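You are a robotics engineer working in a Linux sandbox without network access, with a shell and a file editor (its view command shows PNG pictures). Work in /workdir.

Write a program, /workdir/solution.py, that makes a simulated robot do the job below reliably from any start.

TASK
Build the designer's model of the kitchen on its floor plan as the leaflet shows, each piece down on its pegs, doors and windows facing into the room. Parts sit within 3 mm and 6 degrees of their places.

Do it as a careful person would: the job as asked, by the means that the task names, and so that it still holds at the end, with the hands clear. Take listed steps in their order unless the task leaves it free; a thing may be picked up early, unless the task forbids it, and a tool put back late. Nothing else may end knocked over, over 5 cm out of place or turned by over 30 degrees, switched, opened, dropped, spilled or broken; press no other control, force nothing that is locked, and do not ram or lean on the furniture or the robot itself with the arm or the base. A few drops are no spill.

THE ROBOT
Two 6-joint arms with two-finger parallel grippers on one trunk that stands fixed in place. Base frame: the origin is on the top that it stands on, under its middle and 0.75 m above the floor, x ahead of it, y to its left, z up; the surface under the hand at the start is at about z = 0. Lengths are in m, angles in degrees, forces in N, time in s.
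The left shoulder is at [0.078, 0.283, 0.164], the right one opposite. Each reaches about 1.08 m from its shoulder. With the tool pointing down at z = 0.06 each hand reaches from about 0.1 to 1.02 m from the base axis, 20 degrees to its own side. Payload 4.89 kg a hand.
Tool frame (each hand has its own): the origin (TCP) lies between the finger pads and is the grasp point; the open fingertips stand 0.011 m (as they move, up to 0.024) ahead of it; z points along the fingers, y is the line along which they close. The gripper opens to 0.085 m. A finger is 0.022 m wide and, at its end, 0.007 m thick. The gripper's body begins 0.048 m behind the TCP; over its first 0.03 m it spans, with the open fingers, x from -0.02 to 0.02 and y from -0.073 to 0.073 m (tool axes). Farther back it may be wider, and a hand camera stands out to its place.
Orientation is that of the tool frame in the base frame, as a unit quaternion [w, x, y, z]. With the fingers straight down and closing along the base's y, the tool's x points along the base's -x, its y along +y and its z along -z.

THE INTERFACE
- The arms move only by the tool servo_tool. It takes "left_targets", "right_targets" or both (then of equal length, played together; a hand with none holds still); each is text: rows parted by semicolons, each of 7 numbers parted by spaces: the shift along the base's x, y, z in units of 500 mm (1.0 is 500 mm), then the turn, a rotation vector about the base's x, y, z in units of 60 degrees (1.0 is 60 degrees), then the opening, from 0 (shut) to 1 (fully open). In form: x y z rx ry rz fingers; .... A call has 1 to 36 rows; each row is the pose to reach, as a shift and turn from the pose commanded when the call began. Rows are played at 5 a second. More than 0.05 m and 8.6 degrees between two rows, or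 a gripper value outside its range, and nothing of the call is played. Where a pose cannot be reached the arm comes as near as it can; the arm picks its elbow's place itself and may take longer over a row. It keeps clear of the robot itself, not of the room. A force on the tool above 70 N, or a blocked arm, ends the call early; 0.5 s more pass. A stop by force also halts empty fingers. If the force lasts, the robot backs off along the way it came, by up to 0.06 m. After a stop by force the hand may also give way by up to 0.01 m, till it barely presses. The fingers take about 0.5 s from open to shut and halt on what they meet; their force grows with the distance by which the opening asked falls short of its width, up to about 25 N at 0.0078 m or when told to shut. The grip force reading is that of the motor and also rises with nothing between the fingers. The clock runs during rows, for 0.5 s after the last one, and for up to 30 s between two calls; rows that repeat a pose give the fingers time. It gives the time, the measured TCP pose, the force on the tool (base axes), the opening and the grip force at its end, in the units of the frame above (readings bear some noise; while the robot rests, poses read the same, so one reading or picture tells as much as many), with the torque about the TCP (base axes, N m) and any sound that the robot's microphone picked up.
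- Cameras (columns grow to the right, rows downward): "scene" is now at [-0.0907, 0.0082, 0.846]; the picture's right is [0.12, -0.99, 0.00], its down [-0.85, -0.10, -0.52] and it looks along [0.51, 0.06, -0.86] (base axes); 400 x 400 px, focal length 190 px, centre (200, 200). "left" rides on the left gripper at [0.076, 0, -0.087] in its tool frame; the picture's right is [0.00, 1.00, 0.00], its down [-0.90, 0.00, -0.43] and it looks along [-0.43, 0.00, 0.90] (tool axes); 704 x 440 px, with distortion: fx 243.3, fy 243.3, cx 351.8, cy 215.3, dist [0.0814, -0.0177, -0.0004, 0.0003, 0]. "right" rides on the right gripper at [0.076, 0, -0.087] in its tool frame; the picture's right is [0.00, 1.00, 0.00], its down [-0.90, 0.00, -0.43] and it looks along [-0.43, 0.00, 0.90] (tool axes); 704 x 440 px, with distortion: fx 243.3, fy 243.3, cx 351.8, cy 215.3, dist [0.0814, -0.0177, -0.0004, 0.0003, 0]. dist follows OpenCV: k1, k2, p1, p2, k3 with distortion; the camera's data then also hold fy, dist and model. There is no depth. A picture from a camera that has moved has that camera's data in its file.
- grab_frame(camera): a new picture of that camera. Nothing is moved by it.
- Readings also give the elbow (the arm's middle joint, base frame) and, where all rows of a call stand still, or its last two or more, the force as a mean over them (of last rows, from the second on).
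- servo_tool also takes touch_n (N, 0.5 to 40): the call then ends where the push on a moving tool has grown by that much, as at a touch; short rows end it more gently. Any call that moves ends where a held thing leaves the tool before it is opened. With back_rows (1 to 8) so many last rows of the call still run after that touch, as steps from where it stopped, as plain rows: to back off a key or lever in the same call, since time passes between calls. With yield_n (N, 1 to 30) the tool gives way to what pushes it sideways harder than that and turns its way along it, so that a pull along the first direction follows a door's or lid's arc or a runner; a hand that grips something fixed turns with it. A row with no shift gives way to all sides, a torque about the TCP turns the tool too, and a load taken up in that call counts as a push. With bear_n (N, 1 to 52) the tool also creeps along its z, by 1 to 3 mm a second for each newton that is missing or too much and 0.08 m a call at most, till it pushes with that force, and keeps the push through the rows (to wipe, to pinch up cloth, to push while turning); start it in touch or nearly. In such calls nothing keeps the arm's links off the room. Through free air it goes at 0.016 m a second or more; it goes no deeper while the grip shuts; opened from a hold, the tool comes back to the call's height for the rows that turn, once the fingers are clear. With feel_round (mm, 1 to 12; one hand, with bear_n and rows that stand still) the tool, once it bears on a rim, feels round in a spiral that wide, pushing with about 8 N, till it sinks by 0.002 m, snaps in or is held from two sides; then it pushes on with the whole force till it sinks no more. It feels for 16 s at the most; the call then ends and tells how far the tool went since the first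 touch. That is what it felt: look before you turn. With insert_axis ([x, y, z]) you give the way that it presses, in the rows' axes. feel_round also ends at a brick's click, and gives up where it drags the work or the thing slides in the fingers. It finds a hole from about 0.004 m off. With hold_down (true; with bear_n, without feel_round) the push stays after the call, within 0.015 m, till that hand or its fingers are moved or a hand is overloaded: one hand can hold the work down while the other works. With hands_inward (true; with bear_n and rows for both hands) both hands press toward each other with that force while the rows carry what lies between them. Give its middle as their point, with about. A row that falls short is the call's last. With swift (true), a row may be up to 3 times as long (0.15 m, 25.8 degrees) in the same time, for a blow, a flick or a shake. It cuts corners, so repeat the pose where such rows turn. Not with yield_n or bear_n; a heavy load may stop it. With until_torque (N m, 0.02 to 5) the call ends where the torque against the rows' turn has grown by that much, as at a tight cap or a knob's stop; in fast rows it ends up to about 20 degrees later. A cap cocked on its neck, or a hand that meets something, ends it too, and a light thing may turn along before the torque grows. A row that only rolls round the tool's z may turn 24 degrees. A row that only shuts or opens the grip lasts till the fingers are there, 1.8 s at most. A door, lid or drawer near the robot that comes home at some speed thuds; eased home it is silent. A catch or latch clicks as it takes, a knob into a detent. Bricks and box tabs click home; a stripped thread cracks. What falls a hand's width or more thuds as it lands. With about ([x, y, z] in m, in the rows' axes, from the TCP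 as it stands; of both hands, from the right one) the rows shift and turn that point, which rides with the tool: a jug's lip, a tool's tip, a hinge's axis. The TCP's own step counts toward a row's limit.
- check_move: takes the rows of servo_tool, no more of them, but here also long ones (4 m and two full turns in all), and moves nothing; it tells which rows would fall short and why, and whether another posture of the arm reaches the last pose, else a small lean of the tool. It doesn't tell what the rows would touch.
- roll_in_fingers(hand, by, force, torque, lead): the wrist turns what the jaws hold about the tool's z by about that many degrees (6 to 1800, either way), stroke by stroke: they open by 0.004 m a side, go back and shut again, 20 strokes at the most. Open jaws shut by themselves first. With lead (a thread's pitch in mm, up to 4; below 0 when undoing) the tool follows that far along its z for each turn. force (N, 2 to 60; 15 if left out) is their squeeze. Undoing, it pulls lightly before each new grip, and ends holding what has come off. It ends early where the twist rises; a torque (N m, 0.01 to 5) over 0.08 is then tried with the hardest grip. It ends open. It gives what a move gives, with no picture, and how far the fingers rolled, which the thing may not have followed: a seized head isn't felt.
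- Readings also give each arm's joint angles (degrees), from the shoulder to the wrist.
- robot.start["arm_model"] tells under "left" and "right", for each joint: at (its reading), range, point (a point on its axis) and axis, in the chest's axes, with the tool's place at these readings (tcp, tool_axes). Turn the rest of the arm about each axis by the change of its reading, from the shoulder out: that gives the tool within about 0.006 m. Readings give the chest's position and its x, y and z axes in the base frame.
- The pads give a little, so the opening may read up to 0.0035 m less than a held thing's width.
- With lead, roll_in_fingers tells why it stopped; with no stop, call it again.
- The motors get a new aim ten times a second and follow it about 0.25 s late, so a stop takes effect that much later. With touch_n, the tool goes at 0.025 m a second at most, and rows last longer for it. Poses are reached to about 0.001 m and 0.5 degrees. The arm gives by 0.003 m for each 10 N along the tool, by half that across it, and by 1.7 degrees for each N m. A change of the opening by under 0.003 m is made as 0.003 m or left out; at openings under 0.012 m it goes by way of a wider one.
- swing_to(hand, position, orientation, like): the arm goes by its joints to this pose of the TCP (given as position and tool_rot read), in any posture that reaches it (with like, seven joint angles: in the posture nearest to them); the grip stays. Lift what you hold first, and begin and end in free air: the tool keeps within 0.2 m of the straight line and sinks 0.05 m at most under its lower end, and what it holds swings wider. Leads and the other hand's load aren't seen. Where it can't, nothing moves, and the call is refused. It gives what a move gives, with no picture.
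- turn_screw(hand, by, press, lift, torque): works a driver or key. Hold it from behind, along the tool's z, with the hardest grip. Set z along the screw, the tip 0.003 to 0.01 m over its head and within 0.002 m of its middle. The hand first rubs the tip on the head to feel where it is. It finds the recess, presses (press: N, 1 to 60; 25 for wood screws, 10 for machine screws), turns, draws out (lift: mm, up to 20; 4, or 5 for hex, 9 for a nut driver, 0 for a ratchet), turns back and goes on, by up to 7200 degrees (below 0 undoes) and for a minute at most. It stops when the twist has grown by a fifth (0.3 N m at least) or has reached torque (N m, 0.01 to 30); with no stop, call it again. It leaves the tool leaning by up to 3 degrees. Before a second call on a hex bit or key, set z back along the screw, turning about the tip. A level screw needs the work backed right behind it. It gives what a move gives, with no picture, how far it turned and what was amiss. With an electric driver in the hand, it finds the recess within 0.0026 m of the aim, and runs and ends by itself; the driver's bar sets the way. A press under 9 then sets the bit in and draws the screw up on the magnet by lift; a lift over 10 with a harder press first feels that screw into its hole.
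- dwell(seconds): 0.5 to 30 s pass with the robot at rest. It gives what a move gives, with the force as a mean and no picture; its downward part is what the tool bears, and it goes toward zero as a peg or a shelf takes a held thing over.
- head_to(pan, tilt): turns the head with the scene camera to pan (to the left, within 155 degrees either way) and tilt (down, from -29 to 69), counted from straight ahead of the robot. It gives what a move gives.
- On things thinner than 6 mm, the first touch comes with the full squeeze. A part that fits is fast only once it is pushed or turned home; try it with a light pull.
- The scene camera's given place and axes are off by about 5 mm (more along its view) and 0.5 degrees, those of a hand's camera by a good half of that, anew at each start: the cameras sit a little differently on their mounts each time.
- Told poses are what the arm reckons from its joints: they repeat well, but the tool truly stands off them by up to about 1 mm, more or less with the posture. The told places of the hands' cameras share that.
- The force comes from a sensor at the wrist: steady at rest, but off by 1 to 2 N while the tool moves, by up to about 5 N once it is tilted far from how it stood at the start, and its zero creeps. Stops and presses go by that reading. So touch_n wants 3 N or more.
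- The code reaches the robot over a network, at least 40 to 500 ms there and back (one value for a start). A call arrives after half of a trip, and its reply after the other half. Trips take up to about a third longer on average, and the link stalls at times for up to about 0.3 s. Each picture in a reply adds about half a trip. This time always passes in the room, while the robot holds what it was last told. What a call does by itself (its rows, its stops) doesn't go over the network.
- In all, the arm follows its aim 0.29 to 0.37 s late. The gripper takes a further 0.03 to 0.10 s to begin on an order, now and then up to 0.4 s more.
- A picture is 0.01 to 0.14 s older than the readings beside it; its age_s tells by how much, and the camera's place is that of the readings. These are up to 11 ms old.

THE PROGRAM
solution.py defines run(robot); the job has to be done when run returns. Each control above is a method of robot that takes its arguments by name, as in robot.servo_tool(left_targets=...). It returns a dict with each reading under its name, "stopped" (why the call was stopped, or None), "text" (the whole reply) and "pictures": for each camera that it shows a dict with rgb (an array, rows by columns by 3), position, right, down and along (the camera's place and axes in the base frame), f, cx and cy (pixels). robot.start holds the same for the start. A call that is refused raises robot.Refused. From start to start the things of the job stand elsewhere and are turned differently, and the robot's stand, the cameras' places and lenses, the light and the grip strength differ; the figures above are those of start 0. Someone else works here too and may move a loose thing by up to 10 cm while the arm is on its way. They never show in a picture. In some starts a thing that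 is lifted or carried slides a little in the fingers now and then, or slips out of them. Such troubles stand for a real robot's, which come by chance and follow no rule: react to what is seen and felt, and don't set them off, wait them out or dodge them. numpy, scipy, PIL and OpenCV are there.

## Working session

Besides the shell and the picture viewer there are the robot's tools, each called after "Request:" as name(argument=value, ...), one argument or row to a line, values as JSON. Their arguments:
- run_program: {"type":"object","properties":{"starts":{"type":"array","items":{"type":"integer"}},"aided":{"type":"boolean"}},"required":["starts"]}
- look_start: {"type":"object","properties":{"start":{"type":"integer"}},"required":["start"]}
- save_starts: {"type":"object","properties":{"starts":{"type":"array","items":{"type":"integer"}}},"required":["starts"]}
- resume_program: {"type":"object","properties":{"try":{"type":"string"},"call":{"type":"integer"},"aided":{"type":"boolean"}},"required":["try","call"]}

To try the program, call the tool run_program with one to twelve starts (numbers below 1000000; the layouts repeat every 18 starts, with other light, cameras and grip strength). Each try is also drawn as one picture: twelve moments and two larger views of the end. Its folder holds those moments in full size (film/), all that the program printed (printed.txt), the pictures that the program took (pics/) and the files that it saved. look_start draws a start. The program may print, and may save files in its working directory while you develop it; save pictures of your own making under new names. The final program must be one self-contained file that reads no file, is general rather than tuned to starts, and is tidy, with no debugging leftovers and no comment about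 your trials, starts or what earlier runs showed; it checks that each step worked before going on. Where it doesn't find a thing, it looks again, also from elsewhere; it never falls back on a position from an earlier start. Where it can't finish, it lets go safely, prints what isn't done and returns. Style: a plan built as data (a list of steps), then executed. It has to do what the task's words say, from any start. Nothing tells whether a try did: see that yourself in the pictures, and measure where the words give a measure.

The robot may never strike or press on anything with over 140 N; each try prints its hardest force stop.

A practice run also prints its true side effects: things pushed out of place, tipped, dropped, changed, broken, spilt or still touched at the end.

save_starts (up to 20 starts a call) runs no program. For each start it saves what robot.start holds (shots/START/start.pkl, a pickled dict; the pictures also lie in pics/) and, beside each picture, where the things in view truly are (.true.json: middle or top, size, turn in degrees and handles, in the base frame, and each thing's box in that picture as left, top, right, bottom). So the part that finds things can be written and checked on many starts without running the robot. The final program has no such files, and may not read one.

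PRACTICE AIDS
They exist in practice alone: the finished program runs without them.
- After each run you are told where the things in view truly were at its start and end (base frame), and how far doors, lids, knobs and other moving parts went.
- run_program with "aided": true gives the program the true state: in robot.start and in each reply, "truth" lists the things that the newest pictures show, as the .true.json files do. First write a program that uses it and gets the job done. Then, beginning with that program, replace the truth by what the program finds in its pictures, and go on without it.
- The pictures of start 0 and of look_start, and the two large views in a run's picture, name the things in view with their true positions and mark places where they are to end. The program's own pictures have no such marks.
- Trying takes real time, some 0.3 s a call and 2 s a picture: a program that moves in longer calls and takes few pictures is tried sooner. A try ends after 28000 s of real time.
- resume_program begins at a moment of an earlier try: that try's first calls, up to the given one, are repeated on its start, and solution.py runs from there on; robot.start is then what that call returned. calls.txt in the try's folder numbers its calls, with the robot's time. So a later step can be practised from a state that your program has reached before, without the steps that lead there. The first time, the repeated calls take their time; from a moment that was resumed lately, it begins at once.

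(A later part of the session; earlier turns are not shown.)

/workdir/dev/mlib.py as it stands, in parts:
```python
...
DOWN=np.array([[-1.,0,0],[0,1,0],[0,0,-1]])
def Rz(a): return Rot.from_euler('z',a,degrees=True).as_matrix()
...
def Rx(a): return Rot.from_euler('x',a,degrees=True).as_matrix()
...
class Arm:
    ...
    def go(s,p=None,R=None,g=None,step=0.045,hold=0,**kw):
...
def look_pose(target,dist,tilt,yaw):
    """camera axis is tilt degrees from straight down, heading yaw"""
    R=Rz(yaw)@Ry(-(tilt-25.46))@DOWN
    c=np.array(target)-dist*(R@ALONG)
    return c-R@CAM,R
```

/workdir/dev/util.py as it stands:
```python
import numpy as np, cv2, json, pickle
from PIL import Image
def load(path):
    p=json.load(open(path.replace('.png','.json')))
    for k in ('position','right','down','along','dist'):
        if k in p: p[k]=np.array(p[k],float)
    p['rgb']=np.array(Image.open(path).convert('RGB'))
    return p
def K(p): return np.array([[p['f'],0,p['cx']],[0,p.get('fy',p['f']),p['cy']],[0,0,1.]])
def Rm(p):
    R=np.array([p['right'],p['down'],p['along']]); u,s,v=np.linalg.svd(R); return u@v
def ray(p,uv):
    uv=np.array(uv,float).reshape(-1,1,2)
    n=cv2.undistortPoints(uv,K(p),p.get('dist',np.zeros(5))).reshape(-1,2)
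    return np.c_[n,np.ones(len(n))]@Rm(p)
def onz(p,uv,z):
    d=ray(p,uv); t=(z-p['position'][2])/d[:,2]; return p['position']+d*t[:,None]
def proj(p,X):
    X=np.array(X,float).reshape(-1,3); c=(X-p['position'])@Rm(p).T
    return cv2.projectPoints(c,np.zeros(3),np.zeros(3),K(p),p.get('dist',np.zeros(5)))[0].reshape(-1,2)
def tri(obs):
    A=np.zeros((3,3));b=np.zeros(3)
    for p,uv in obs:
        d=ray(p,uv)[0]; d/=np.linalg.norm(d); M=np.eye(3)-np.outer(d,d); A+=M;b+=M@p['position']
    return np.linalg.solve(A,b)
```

View /workdir/pics/a.png

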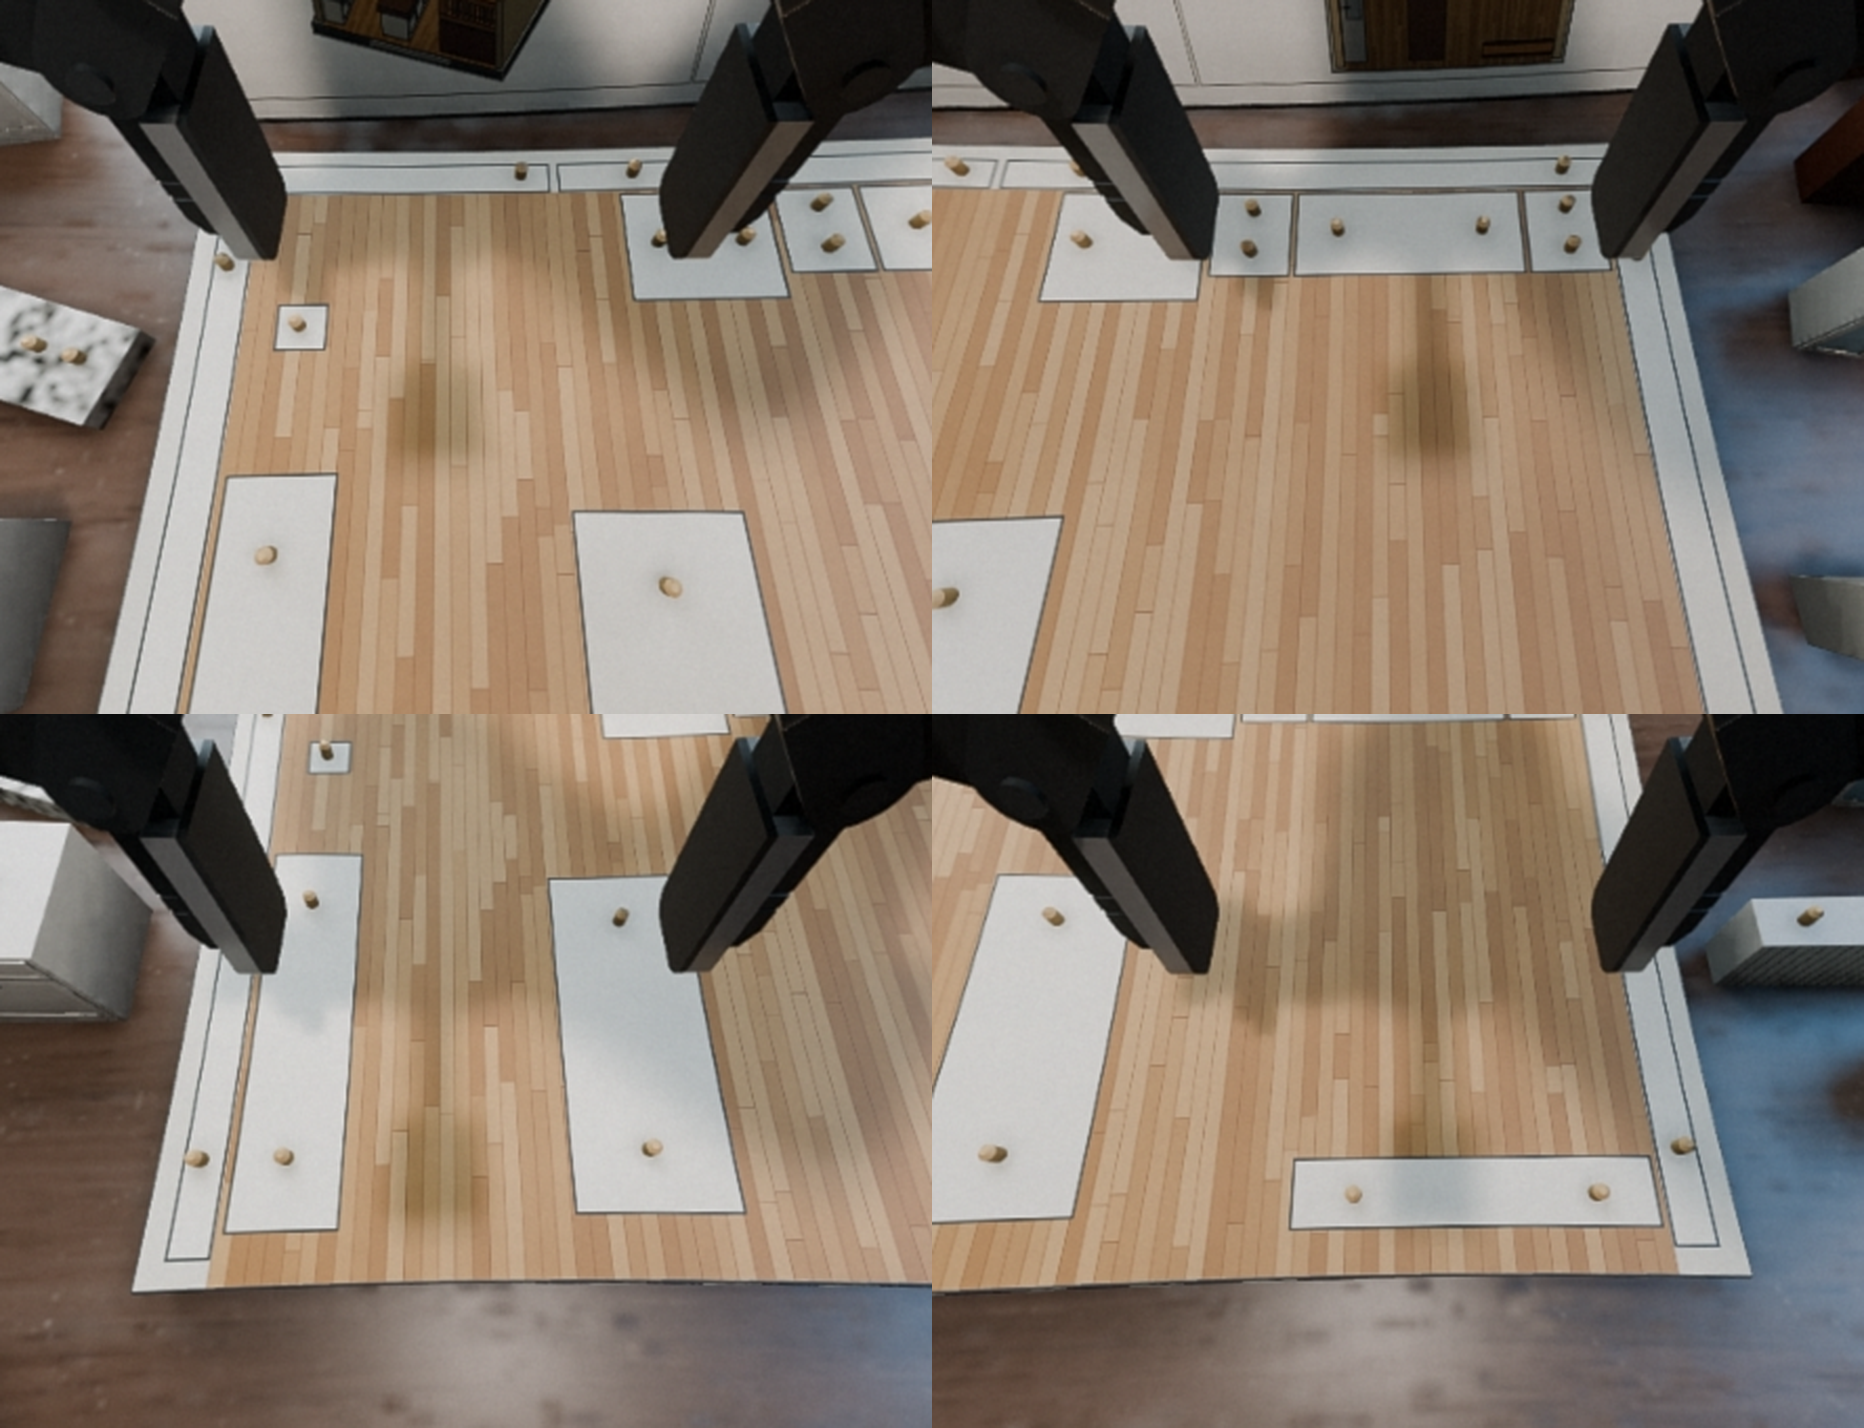

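View /workdir/pics/b.png

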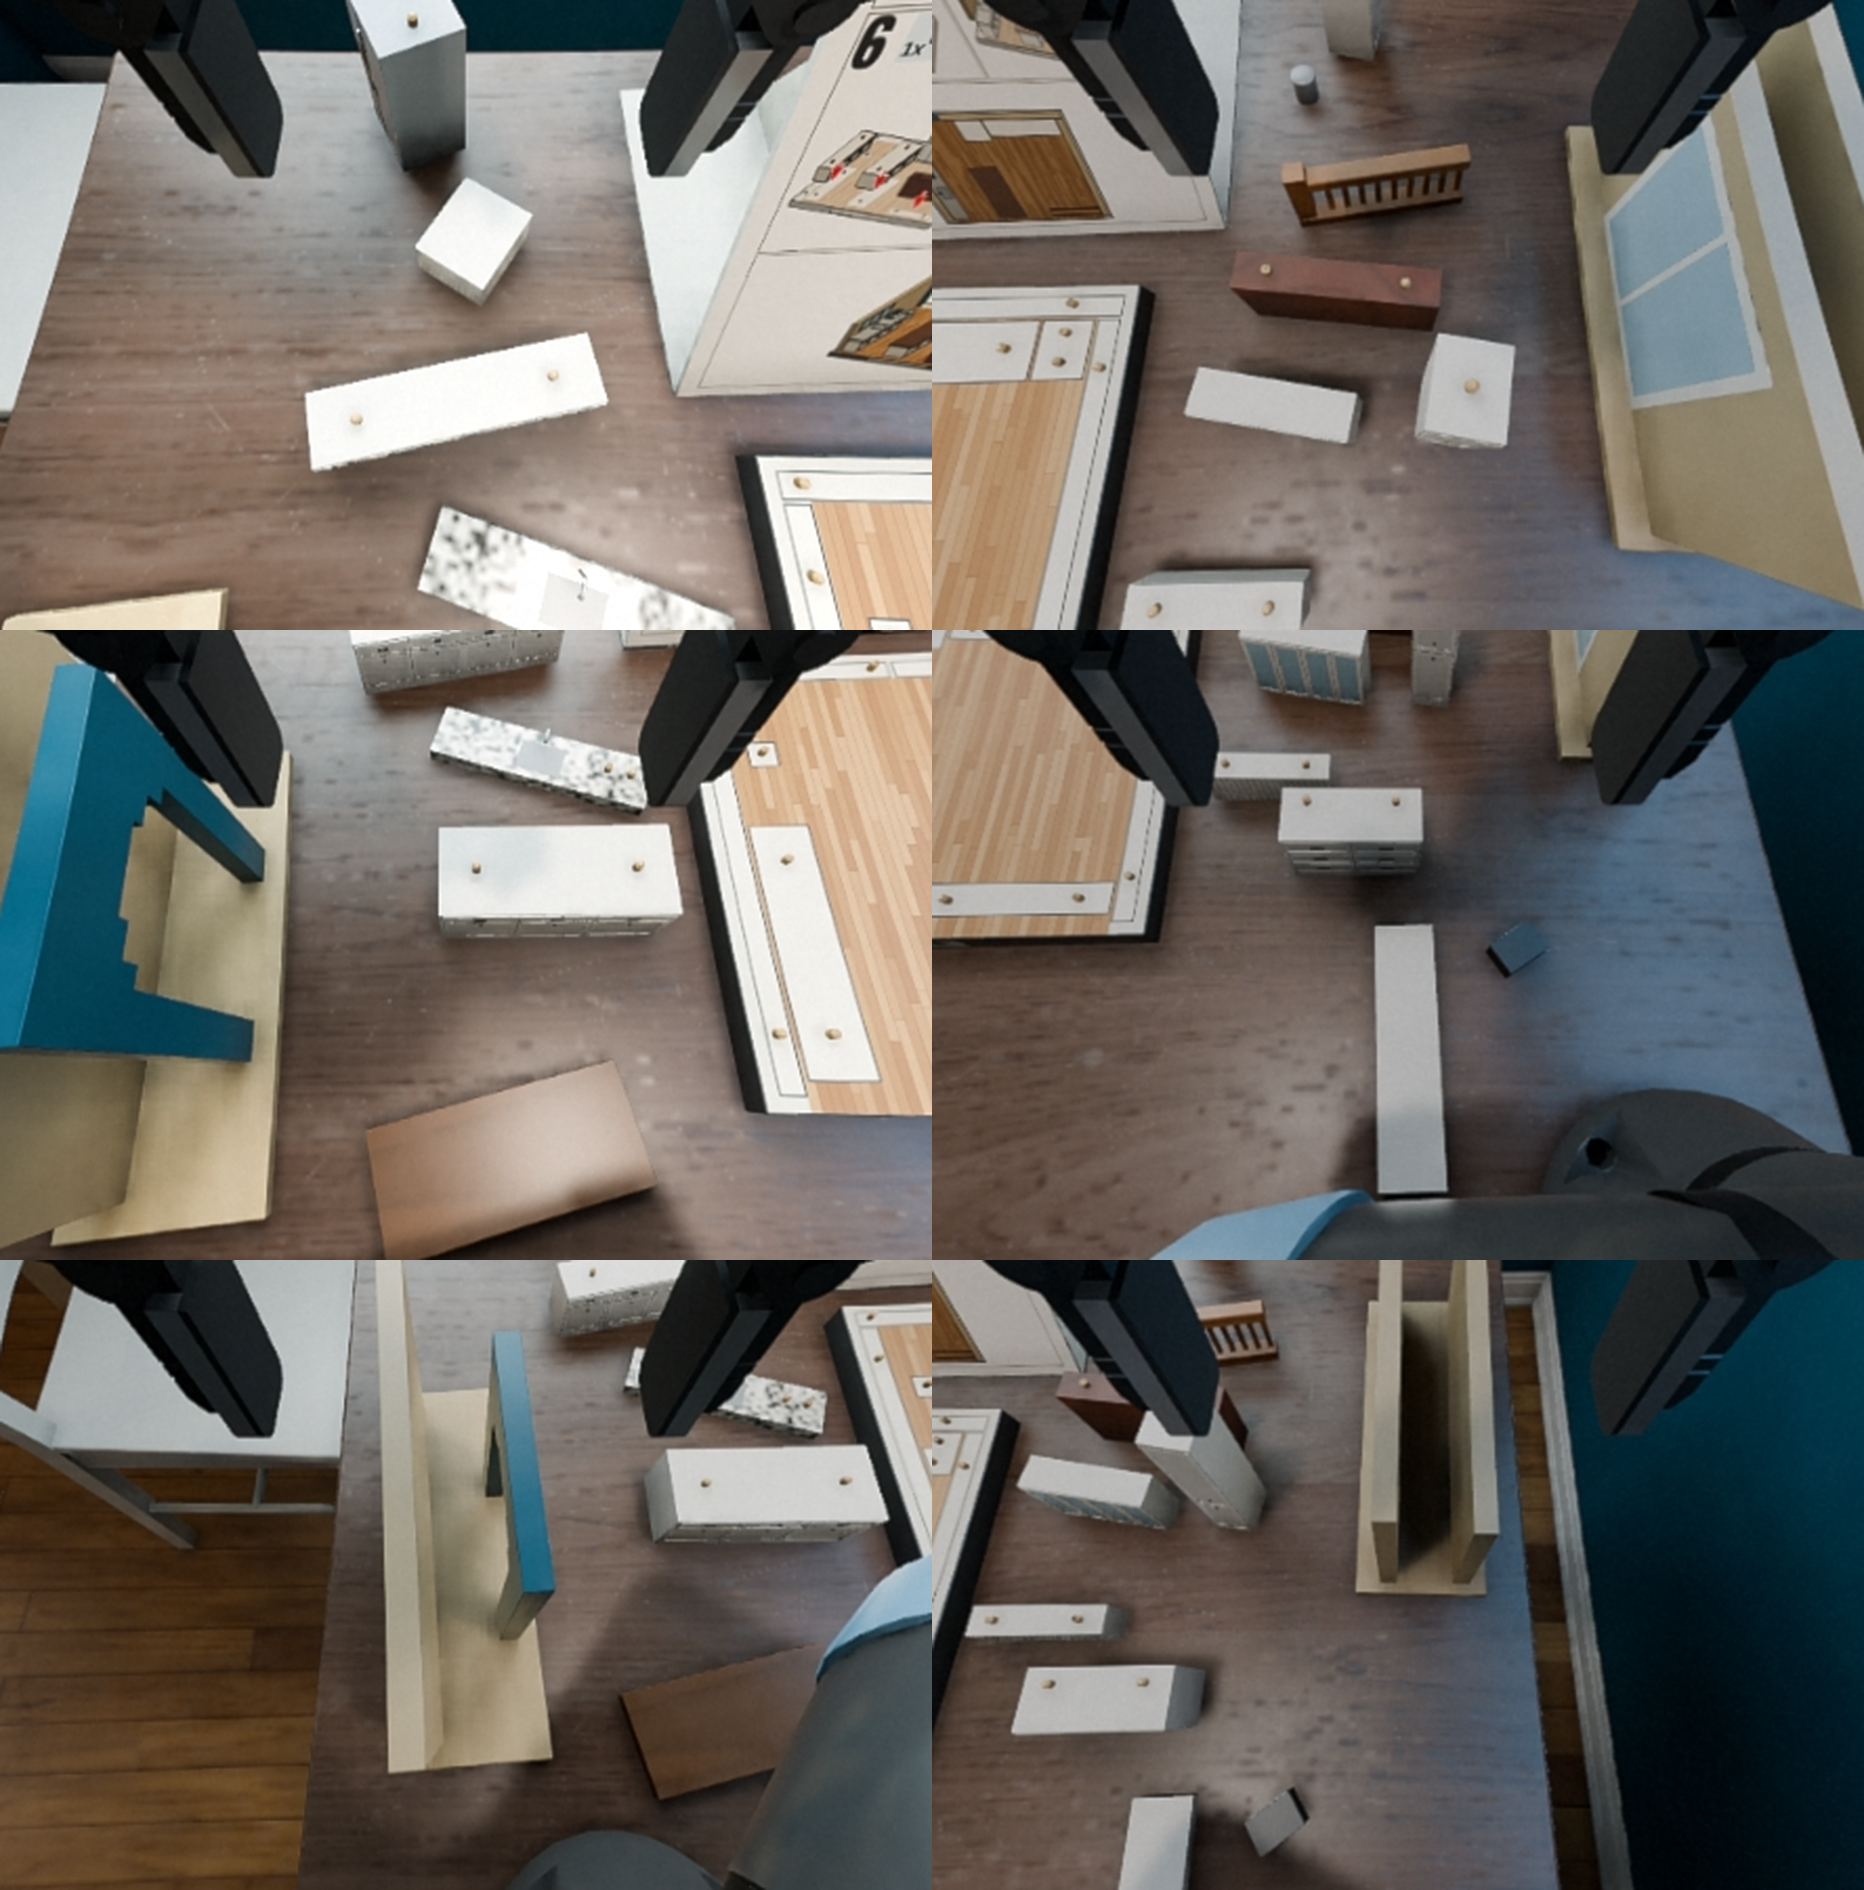

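```bash
cd /workdir && cat > dev/ex3.py <<'EOF'
import pickle
def run(robot):
    L=Arm(robot,'left');A=Arm(robot,'right')
    out=[]
    def snap(side,tag):
        g=robot.grab_frame(camera=side)
        r=robot.dwell(seconds=0.5)
        out.append(dict(tag=tag,pic=g['pictures'][side],r={k:v for k,v in r.items() if k not in('pictures','truth')}))
    A.go([0.35,-0.08,0.33],DOWN)
    p,R=look_pose([0.35,-0.08,0.38],0.24,90,-90); L.go([0.35,0.35,0.4]); r=L.go(p,R,hold=2); print(p,r['left_position'])
    snap('left','side')
    A.go(R=Rz(-90)@DOWN,hold=2)
    for g in (1,0.5,0.15):
        A.go(g=g,hold=4); snap('left','face%.2f'%g); snap('right','own%.2f'%g)
    A.go([0.277,-0.251,0.25],Rz(-90)@DOWN,g=0.55)
    A.go([0.277,-0.251,0.056],step=0.02,hold=1)
    r=A.go(g=0,hold=4); print(r['right_width'],r['right_gripper_force'],r['right_contact_force'])
    r=A.go([0.277,-0.251,0.3],hold=4); print(r['right_width'],r['right_gripper_force'],r['right_contact_force'])
    snap('right','inhand')
    A.go([0.35,-0.07,0.38],Rx(75)@Rz(-90)@DOWN,hold=2)
    snap('left','under')
    A.go([0.35,-0.04,0.39],Rx(90)@Rz(-90)@DOWN,hold=2)
    snap('left','under2')
    A.go([0.35,-0.07,0.38],Rx(50)@Rz(-90)@DOWN,hold=2)
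    snap('left','under3')
    pickle.dump(out,open('ex3.pkl','wb'))
EOF
cat dev/mlib.py dev/ex3.py > solution.py
```

```text
(no output)
```

Request:
run_program(
  starts=[0],
)

```text
start 0: the program ran to its end; ended at 59 s after 36 calls; force stops 0; side effects: km chest is still touched; picture: runs/005_start0/film.png
truly, at the start (base frame, m): model floor middle [0.346, 0.046, 0.013], turned -89.0 degrees; model drawer chest middle [0.277, -0.251, 0.028], turned -90.0 degrees; model beadboard niche middle [0.324, -0.195, 0.017], turned -90.0 degrees; model china cupboard middle [0.409, -0.217, 0.024], turned -100.0 degrees; model pantry middle [0.671, -0.247, 0.066], turned -13.0 degrees; model pantry middle [0.408, -0.303, 0.066], turned -100.0 degrees; model crown molding middle [0.156, -0.282, 0.006], turned 1.0 degrees; model fridge middle [0.669, 0.388, 0.052], turned -156.0 degrees; model fridge cupboard middle [0.584, 0.354, 0.016], turned 147.0 degrees; model island base middle [0.325, 0.313, 0.025], turned -180.0 degrees; model island top middle [0.194, 0.339, 0.005], turned 15.0 degrees; model sink unit middle [0.498, 0.364, 0.024], turned -168.0 degrees; model sink counter middle [0.414, 0.312, 0.012], turned 162.0 degrees; model microwave middle [0.21, -0.347, 0.009], turned 34.0 degrees; model pedal bin middle [0.624, -0.215, 0.012], turned 128.0 degrees; model hutch wall middle [0.29, 0.526, 0.078], turned 4.0 degrees
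truly, at the end (base frame, m): model floor middle [0.346, 0.046, 0.013], turned -89.0 degrees; model drawer chest middle [0.35, -0.048, 0.361], turned -90.0 degrees; model beadboard niche middle [0.324, -0.195, 0.017], turned -90.0 degrees; model china cupboard middle [0.409, -0.217, 0.024], turned -100.0 degrees; model pantry middle [0.671, -0.247, 0.066], turned -13.0 degrees; model pantry middle [0.408, -0.303, 0.066], turned -100.0 degrees; model crown molding middle [0.156, -0.282, 0.006], turned 1.0 degrees; model fridge middle [0.669, 0.388, 0.052], turned -156.0 degrees; model fridge cupboard middle [0.584, 0.354, 0.016], turned 147.0 degrees; model island base middle [0.325, 0.313, 0.025], turned -180.0 degrees; model island top middle [0.194, 0.339, 0.005], turned 15.0 degrees; model sink unit middle [0.498, 0.364, 0.024], turned -168.0 degrees; model sink counter middle [0.414, 0.312, 0.012], turned 162.0 degrees; model microwave middle [0.21, -0.347, 0.009], turned 34.0 degrees; model hutch wall middle [0.29, 0.526, 0.078], turned 4.0 degrees; model arch middle [0.294, 0.476, 0.078], turned 4.0 degrees
[0.35       0.04881508 0.41120566] [0.3494, 0.0493, 0.4112]
0.0328 24.2 [0.3, -0.5, -0.1]
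0.0328 24.5 [-0.4, -0.8, -1.7]
```

```bash
cd /workdir && cat >> dev/util.py <<'EOF'
def sheet(ims,name,cols=2,sc=1.0):
    ims=[Image.fromarray(i) if not isinstance(i,Image.Image) else i for i in ims]
    ims=[i.resize((int(i.width*sc),int(i.height*sc)),Image.LANCZOS) for i in ims]
    w=max(i.width for i in ims);h=max(i.height for i in ims)
    W=Image.new('RGB',(w*cols,h*((len(ims)+cols-1)//cols)))
    for k,i in enumerate(ims): W.paste(i,((k%cols)*w,(k//cols)*h))
    W.save(name)
def gam(im,g=0.6): return (255*(im/255.)**g).astype(np.uint8)
EOF
python3 -c "
import sys; sys.path.insert(0,'dev')
from util import *
o=pickle.load(open('runs/005_start0/ex3.pkl','rb'))
print([x['tag'] for x in o])
ims=[np.ascontiguousarray(gam(o[i]['pic']['rgb'],0.5)[::-1,::-1][90:330,232:472]) for i in (0,1,3,5)]
sheet(ims,'pics/a.png',2,2.6)
ims=[np.ascontiguousarray(gam(o[i]['pic']['rgb'],0.8)[::-1,::-1][100:320,242:462]) for i in (7,8,9,10)]
sheet(ims,'pics/b.png',2,2.8)
"
```

```text
['side', 'face1.00', 'own1.00', 'face0.50', 'own0.50', 'face0.15', 'own0.15', 'inhand', 'under', 'under2', 'under3']
```

View /workdir/pics/a.png

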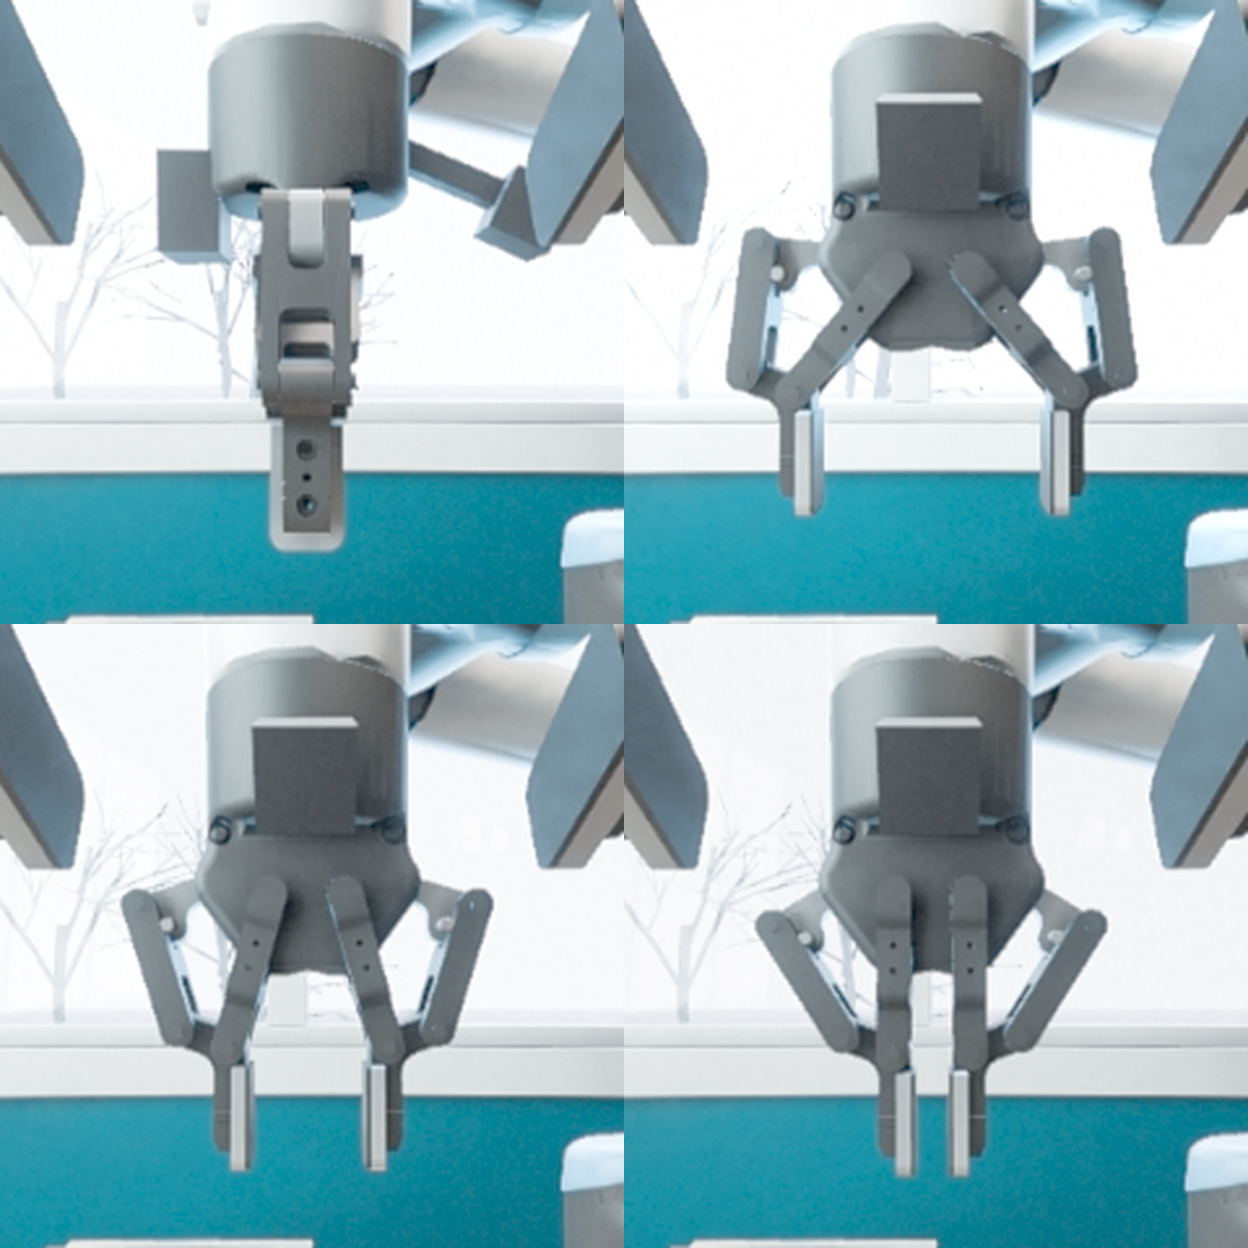

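View /workdir/pics/b.png

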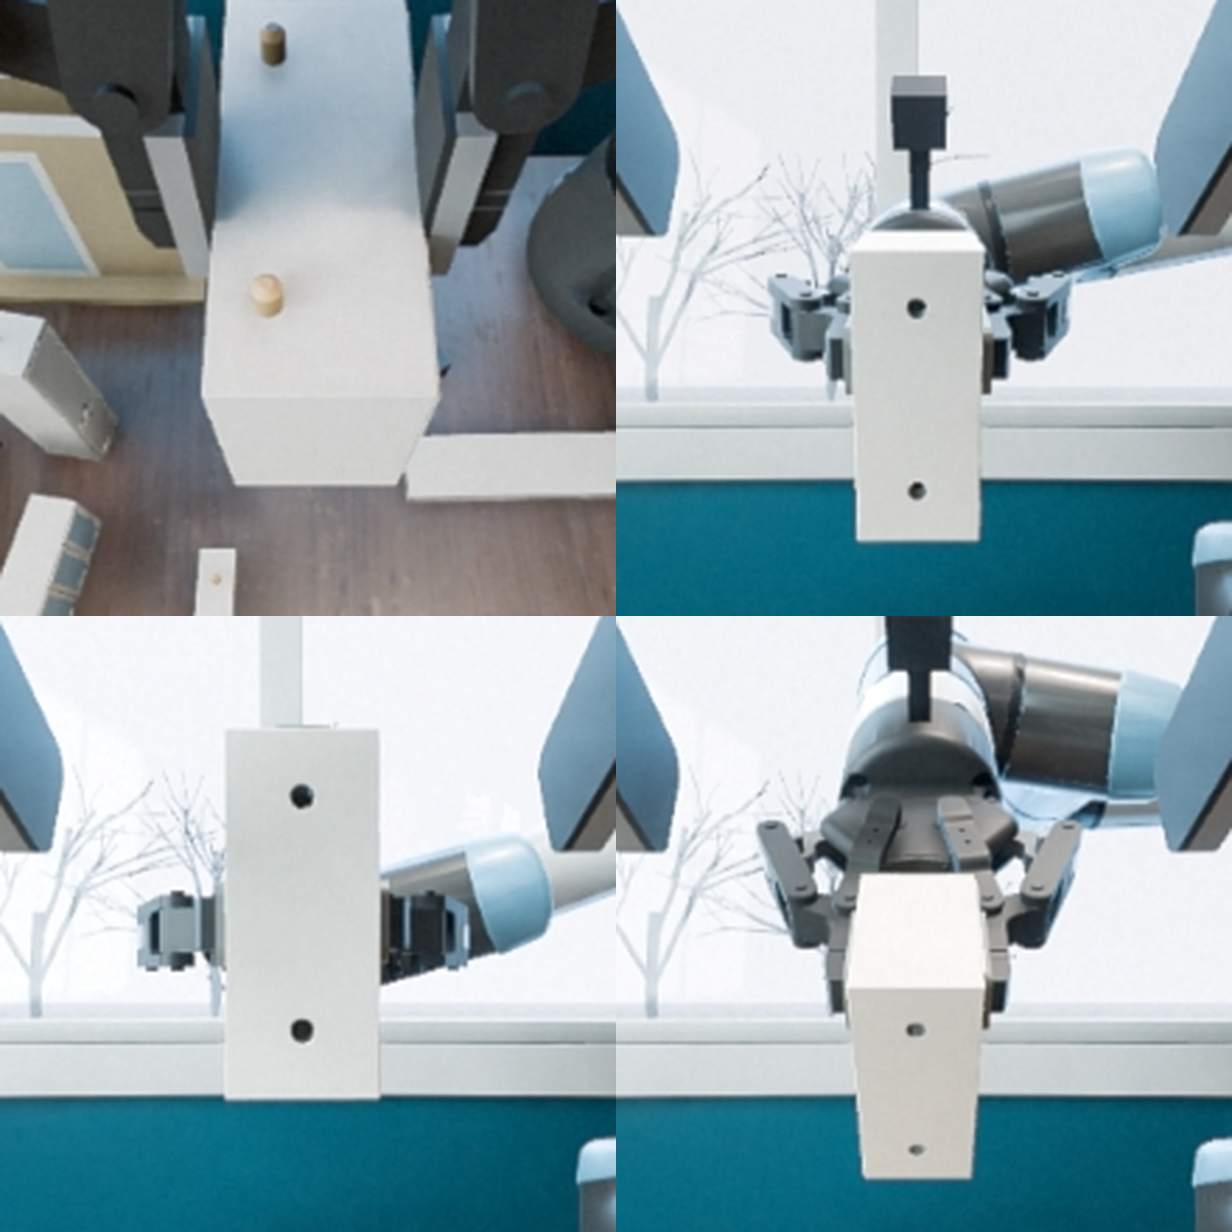

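```bash
cd /workdir && python3 -c "
import pickle,numpy as np
for s in range(18):
    r=pickle.load(open(f'shots/{s}/start.pkl','rb'))
    p=r['pictures']
    print(s,r['left_position'],r['left_joint angles'][0],r['right_position'],r['right_joint angles'][0],r['chest position'],r['arm_model']['left']['point'][0],np.round(p['scene']['position'],2),p['left']['f'],p['right']['f'],p['right']['dist'][:2])
from scipy.spatial.transform import Rotation as Rot
for s in range(4):
  r=pickle.load(open(f'shots/{s}/start.pkl','rb'))
  for side in ('left','right'):
    q=r[side+'_tool_rot'];R=Rot.from_quat([*q[1:],q[0]]).as_matrix();p=r['pictures'][side]
    print(s,side,np.round(R.T@(p['position']-r[side+'_position']),4),np.round(R.T@p['along'],4),np.round(R.T@p['right'],4))
"

```

```text
0 [0.5258, 0.3471, 0.3613] -7.7 [0.5544, -0.0878, 0.3425] 20.9 [-0.0001, 0.0001, 0.1639] [0.06, 0.42, 0.0] [-0.09  0.01  0.85] 243.3 243.3 [ 0.0814 -0.0177]
1 [0.4622, 0.3794, 0.273] -13.6 [0.5524, -0.0974, 0.2642] 20.1 [-0.0001, 0.0003, 0.1641] [0.06, 0.42, 0.0] [-0.1   0.01  0.84] 243.3 243.3 [ 0.0814 -0.0177]
2 [0.4983, 0.5947, 0.3228] -38.2 [0.4752, 0.0014, 0.336] 32.4 [-0.0001, 0.0001, 0.164] [0.06, 0.42, 0.0] [-0.09  0.01  0.85] 243.3 243.3 [ 0.0814 -0.0177]
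3 [0.5535, 0.4776, 0.2863] -22.3 [0.5534, -0.0897, 0.3508] 20.8 [-0.0001, 0.0001, 0.1641] [0.06, 0.42, 0.0] [-0.1   0.    0.84] 243.3 243.3 [ 0.0814 -0.0177]
4 [0.4779, 0.4213, 0.2773] -18.9 [0.5542, -0.0894, 0.2579] 20.8 [0.0, -0.0001, 0.164] [0.06, 0.42, 0.0] [-0.09  0.01  0.84] 243.3 243.3 [ 0.0814 -0.0177]
5 [0.566, 0.2843, 0.3611] 0.2 [0.5684, -0.2246, 0.3183] 6.8 [0.0001, 0.0001, 0.1638] [0.06, 0.42, 0.0] [-0.09 -0.01  0.85] 243.3 243.3 [ 0.0814 -0.0177]
6 [0.5863, 0.299, 0.2567] -1.4 [0.5311, -0.1817, 0.3423] 12.1 [-0.0001, 0.0001, 0.164] [0.06, 0.42, 0.0] [-0.1  -0.    0.84] 243.3 243.3 [ 0.0814 -0.0177]
7 [0.5098, 0.3732, 0.2969] -11.3 [0.5472, -0.1235, 0.3187] 17.7 [-0.0001, -0.0001, 0.1638] [0.06, 0.42, 0.0] [-0.09  0.    0.85] 243.3 243.3 [ 0.0814 -0.0177]
8 [0.464, 0.3157, 0.3478] -4.3 [0.5565, -0.0713, 0.3332] 22.3 [-0.0, 0.0, 0.164] [0.06, 0.42, 0.0] [-0.09  0.01  0.85] 243.3 243.3 [ 0.0814 -0.0177]
9 [0.5559, 0.4261, 0.336] -16.5 [0.5564, -0.0721, 0.3042] 22.2 [0.0, -0.0, 0.1639] [0.06, 0.42, 0.0] [-0.09  0.    0.84] 243.3 243.3 [ 0.0814 -0.0177]
10 [0.5417, 0.261, 0.3315] 2.9 [0.5205, -0.2092, 0.3478] 9.3 [0.0, -0.0001, 0.1641] [0.06, 0.42, 0.0] [-0.08 -0.01  0.85] 243.3 243.3 [ 0.0814 -0.0177]
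11 [0.6376, 0.2256, 0.2634] 5.9 [0.5278, -0.1914, 0.3552] 11.1 [0.0001, 0.0001, 0.164] [0.06, 0.42, 0.0] [-0.1  -0.01  0.84] 243.3 243.3 [ 0.0814 -0.0177]
12 [0.6096, 0.3979, 0.2945] -11.8 [0.5527, -0.0958, 0.3096] 20.2 [-0.0, 0.0001, 0.1641] [0.06, 0.42, 0.0] [-0.1   0.    0.84] 243.3 243.3 [ 0.0814 -0.0177]
13 [0.5013, 0.2518, 0.3471] 4.4 [0.6237, -0.2669, 0.2547] 2.0 [-0.0, -0.0002, 0.164] [0.06, 0.42, 0.0] [-0.09 -0.01  0.84] 243.3 243.3 [ 0.0814 -0.0177]
14 [0.6454, 0.4782, 0.3271] -18.9 [0.552, -0.0993, 0.2812] 19.9 [0.0001, 0.0, 0.164] [0.06, 0.42, 0.0] [-0.1   0.01  0.84] 243.3 243.3 [ 0.0814 -0.0177]
15 [0.5619, 0.4645, 0.3551] -20.5 [0.5496, -0.111, 0.2918] 18.9 [-0.0002, 0.0001, 0.1639] [0.06, 0.42, 0.0] [-0.1   0.01  0.83] 243.3 243.3 [ 0.0814 -0.0177]
16 [0.6006, 0.4098, 0.3425] -13.3 [0.6087, -0.1674, 0.2982] 11.9 [0.0, 0.0, 0.164] [0.06, 0.42, 0.0] [-0.1   0.01  0.84] 243.3 243.3 [ 0.0814 -0.0177]
17 [0.5477, 0.4049, 0.3148] -14.2 [0.5599, -0.0406, 0.3419] 24.9 [-0.0001, -0.0, 0.1642] [0.06, 0.42, 0.0] [-0.09  0.    0.84] 243.3 243.3 [ 0.0814 -0.0177]
0 left [ 0.0764 -0.0002 -0.0879] [-0.4283  0.      0.9037] [9.e-04 1.e+00 4.e-04]
0 right [ 0.0764  0.0004 -0.0865] [-4.292e-01  1.000e-04  9.032e-01] [0.002 1.    0.001]
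1 left [ 0.0766 -0.0001 -0.088 ] [-0.4312 -0.0011  0.9023] [-2.2e-03  1.0e+00  1.0e-04]
1 right [ 0.0764  0.0006 -0.0865] [-4.315e-01 -9.000e-04  9.021e-01] [-6.e-04  1.e+00  7.e-04]
2 left [ 0.0763  0.     -0.0878] [-4.302e-01 -5.000e-04  9.027e-01] [0.0011 1.     0.0011]
2 right [ 0.0765  0.0006 -0.0867] [-4.293e-01 -1.000e-04  9.032e-01] [1.4e-03 1.0e+00 8.0e-04]
3 left [ 0.0765 -0.0002 -0.088 ] [-4.310e-01  4.000e-04  9.024e-01] [-3.e-04  1.e+00 -6.e-04]
3 right [ 0.0764  0.0007 -0.0865] [-0.4305  0.      0.9026] [-2.e-04  1.e+00  0.e+00]
```

```bash
cd /workdir && cat > dev/m_base.py <<'EOF'
import itertools
from dataclasses import dataclass, field

import cv2
import numpy as np
from scipy import ndimage
from scipy.spatial.transform import Rotation

# ----------------------------------------------------------------------------
# Geometry.  A pose is a 4 x 4 matrix; lengths are in m and angles in degrees.
# ----------------------------------------------------------------------------

MM = 0.001
X, Y, Z = np.eye(3)


def turn(rotvec):
    return Rotation.from_rotvec(np.radians(rotvec)).as_matrix()


def rotvec_of(matrix):
    return np.degrees(Rotation.from_matrix(matrix[:3, :3]).as_rotvec())


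def pose(position=(0, 0, 0), axes=np.eye(3)):
    result = np.eye(4)
    result[:3, :3], result[:3, 3] = axes, position
    return result


def flat_pose(x, y, z, yaw):
    return pose((x, y, z), turn(yaw * Z))


def inv(frame):
    return pose(-frame[:3, :3].T @ frame[:3, 3], frame[:3, :3].T)


def apply(frame, points):
    return np.asarray(points) @ frame[:3, :3].T + frame[:3, 3]


def shifted(frame, shift):
    return pose(frame[:3, 3] + shift, frame[:3, :3])


def yaw_of(frame):
    return np.degrees(np.arctan2(frame[1, 0], frame[0, 0]))


def wrap(angle):
    return (angle + 180) % 360 - 180


def unit(vectors):
    return vectors / np.maximum(np.linalg.norm(vectors, axis=-1, keepdims=True), 1e-12)


def spaced(start, end, step):
    """Points from start to end, at most a step apart."""
    start, end = np.asarray(start, float), np.asarray(end, float)
    return np.linspace(start, end, int(np.ceil(np.linalg.norm(end - start) / step)) + 1)
EOF
cat > dev/x_survey.py <<'EOF'
import pickle
DOWN=np.diag([-1.,1,-1])
def tool_pose(p,yaw,lean=(0,0,0)): return pose(p,turn(lean)@turn(yaw*Z)@DOWN)
class Arm:
    def __init__(s,robot,side):
        s.robot=robot;s.side=side;s.inward=1 if side=='right' else -1
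        s.base=np.array([0.06,-0.42*s.inward,0.164]); s.reading=robot.start
        s.aim=s.measured(); s.opening=1
    def measured(s):
        q=s.reading[s.side+'_tool_rot']
        return pose(s.reading[s.side+'_position'],Rotation.from_quat([*q[1:],q[0]]).as_matrix())
    def yaw_lean(s,T):
        w=T[:3,3]-0.242*T[:3,2]-s.base
        psi=np.arctan2(w[1],w[0])-s.inward*np.arcsin(min(1,0.134/np.hypot(*w[:2])))
        n=np.array([-np.sin(psi),np.cos(psi),0]); a5=unit(np.cross(T[:3,2],n))
        rel=np.degrees(np.arctan2(np.cross(a5,T[:3,0])@T[:3,2],-a5@T[:3,0]))
        ax=np.cross(-Z,T[:3,2]); lean=unit(ax)*np.degrees(np.arctan2(np.linalg.norm(ax),-T[2,2]))
        yaw=yaw_of(turn(-lean)@T[:3,:3]@DOWN)
        ref=np.degrees(psi)+rel
        return ref+wrap(yaw-ref),lean
    def go(s,T,hold=1):
        y0,l0=s.yaw_lean(s.aim);y1,l1=s.yaw_lean(T);p0=s.aim[:3,3];p1=T[:3,3]
        n=int(np.ceil(max(np.linalg.norm(p1-p0)/0.045,np.hypot(y1-y0,np.linalg.norm(l1-l0))/8,1)))
        path=[tool_pose(p0+(p1-p0)*t,y0+(y1-y0)*t,l0+(l1-l0)*t) for t in np.arange(1,n+1)/n]+[T]*hold
        while path:
            k=min(len(path),36)
            while sum(np.linalg.norm(rotvec_of(a@inv(b))) for a,b in zip(path[:k],[s.aim]+path))>170: k-=1
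            rows=[np.r_[(P[:3,3]-s.aim[:3,3])/0.5,rotvec_of(P@inv(s.aim))/60,s.opening] for P in path[:k]]
            s.reading=s.robot.servo_tool(**{s.side+'_targets':'; '.join(' '.join('%.5f'%v for v in r) for r in rows)})
            if s.reading['stopped']: print('STOP',s.reading['stopped'])
            s.aim=path[k-1];path=path[k:]
        M=s.measured(); e=np.linalg.norm(M[:3,3]-T[:3,3])
        if e>0.003: print('off',s.side,e,T[:3,3])
def run(robot):
    out=[]
    arms={k:Arm(robot,k) for k in ('left','right')}
    def shot(a,T,tag):
        a.go(T,2)
        g=robot.grab_frame(camera=a.side)
        out.append(dict(tag=tag,side=a.side,aim=T,pic=g['pictures'][a.side],truth=g.get('truth'),r={k:v for k,v in a.reading.items() if k not in('pictures','truth')}))
    def side_pose(a,x,yaw,z):
        s=a.inward
        lean=-15*s*X
        w=np.array([x,s*(-0.29+(x-0.025)*0.268),z+0.234])
        R=tool_pose((0,0,0),yaw*s,lean)[:3,:3]
        return pose(w+0.242*R[:,2],R)
    for a in arms.values():
        a.go(shifted(a.aim,(0,0,0.33-a.aim[2,3])))
    arms['left'].go(tool_pose((0.5,0.33,0.33),0))
    for side in ('right','left'):
        a=arms[side]; s=a.inward
        shot(a,tool_pose((0.34,0,0.28),0,10*Y),'cal')
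        shot(a,tool_pose((0.34,0,0.19),-90*s),'cal')
        shot(a,tool_pose((0.34,0,0.19),90*s),'cal')
        shot(a,tool_pose((0.30,0,0.22),180),'cal')
        for x,yaw,z in ((0.22,90,0.26),(0.4,90,0.26),(0.58,90,0.3),(0.58,-90,0.3),(0.4,-90,0.26),(0.22,-90,0.26)):
            shot(a,side_pose(a,x,yaw,z),'side')
    pickle.dump(out,open('survey.pkl','wb'))
EOF
cat dev/m_base.py dev/x_survey.py > solution.py
```

```text
(no output)
```

Request:
run_program(
  starts=[11],
  aided=true,
)

```text
start 11: the program ran to its end; ended at 79 s after 47 calls; force stops 0; side effects: none; picture: runs/006_start11/film.png
truly, at the start (base frame, m): model floor middle [0.263, -0.071, 0.013], turned -93.0 degrees; model drawer chest middle [0.191, -0.321, 0.028], turned -88.0 degrees; model beadboard niche middle [0.243, -0.317, 0.017], turned -90.0 degrees; model china cupboard middle [0.307, -0.332, 0.024], turned -76.0 degrees; model pantry middle [0.453, -0.437, 0.066], turned -180.0 degrees; model pantry middle [0.187, -0.408, 0.066], turned 159.0 degrees; model crown molding middle [-0.04, -0.299, 0.006], turned -22.0 degrees; model fridge middle [0.502, 0.301, 0.052], turned -101.0 degrees; model fridge cupboard middle [0.492, 0.206, 0.016], turned -165.0 degrees; model island base middle [0.233, 0.222, 0.025], turned 180.0 degrees; model island top middle [0.099, 0.264, 0.005], turned 8.0 degrees; model sink unit middle [0.371, 0.22, 0.024], turned 172.0 degrees; model sink counter middle [0.297, 0.221, 0.012], turned -179.0 degrees; model hutch wall middle [0.305, 0.418, 0.078], turned 4.0 degrees; model arch middle [0.308, 0.368, 0.078], turned 4.0 degrees; model patio door wall middle [0.315, -0.505, 0.071], turned -90.0 degrees
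truly, at the end (base frame, m): model floor middle [0.263, -0.071, 0.013], turned -93.0 degrees; model drawer chest middle [0.191, -0.321, 0.028], turned -88.0 degrees; model beadboard niche middle [0.243, -0.317, 0.017], turned -90.0 degrees; model china cupboard middle [0.307, -0.332, 0.024], turned -76.0 degrees; model pantry middle [0.453, -0.437, 0.066], turned -180.0 degrees; model pantry middle [0.187, -0.408, 0.066], turned 159.0 degrees; model crown molding middle [-0.04, -0.299, 0.006], turned -22.0 degrees; model fridge middle [0.502, 0.301, 0.052], turned -101.0 degrees; model fridge cupboard middle [0.492, 0.206, 0.016], turned -165.0 degrees; model island base middle [0.233, 0.222, 0.025], turned 180.0 degrees; model island top middle [0.099, 0.264, 0.005], turned 8.0 degrees; model sink unit middle [0.371, 0.22, 0.024], turned 172.0 degrees; model sink counter middle [0.297, 0.221, 0.012], turned -179.0 degrees; model microwave middle [0.246, -0.42, 0.009], turned 41.0 degrees; model pedal bin middle [0.082, -0.296, 0.012], turned 105.0 degrees; model hutch wall middle [0.305, 0.418, 0.078], turned 4.0 degrees
```

```bash
cd /workdir; python3 -c "
import sys; sys.path.insert(0,'dev')
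from util import *
o=pickle.load(open('runs/006_start11/survey.pkl','rb'))
sheet([x['pic']['rgb'] for x in o[:10]]+[x['pic']['rgb'] for x in o[14:20:3]],'pics/a.png',3,0.9)
"
```

```text
(no output)
```

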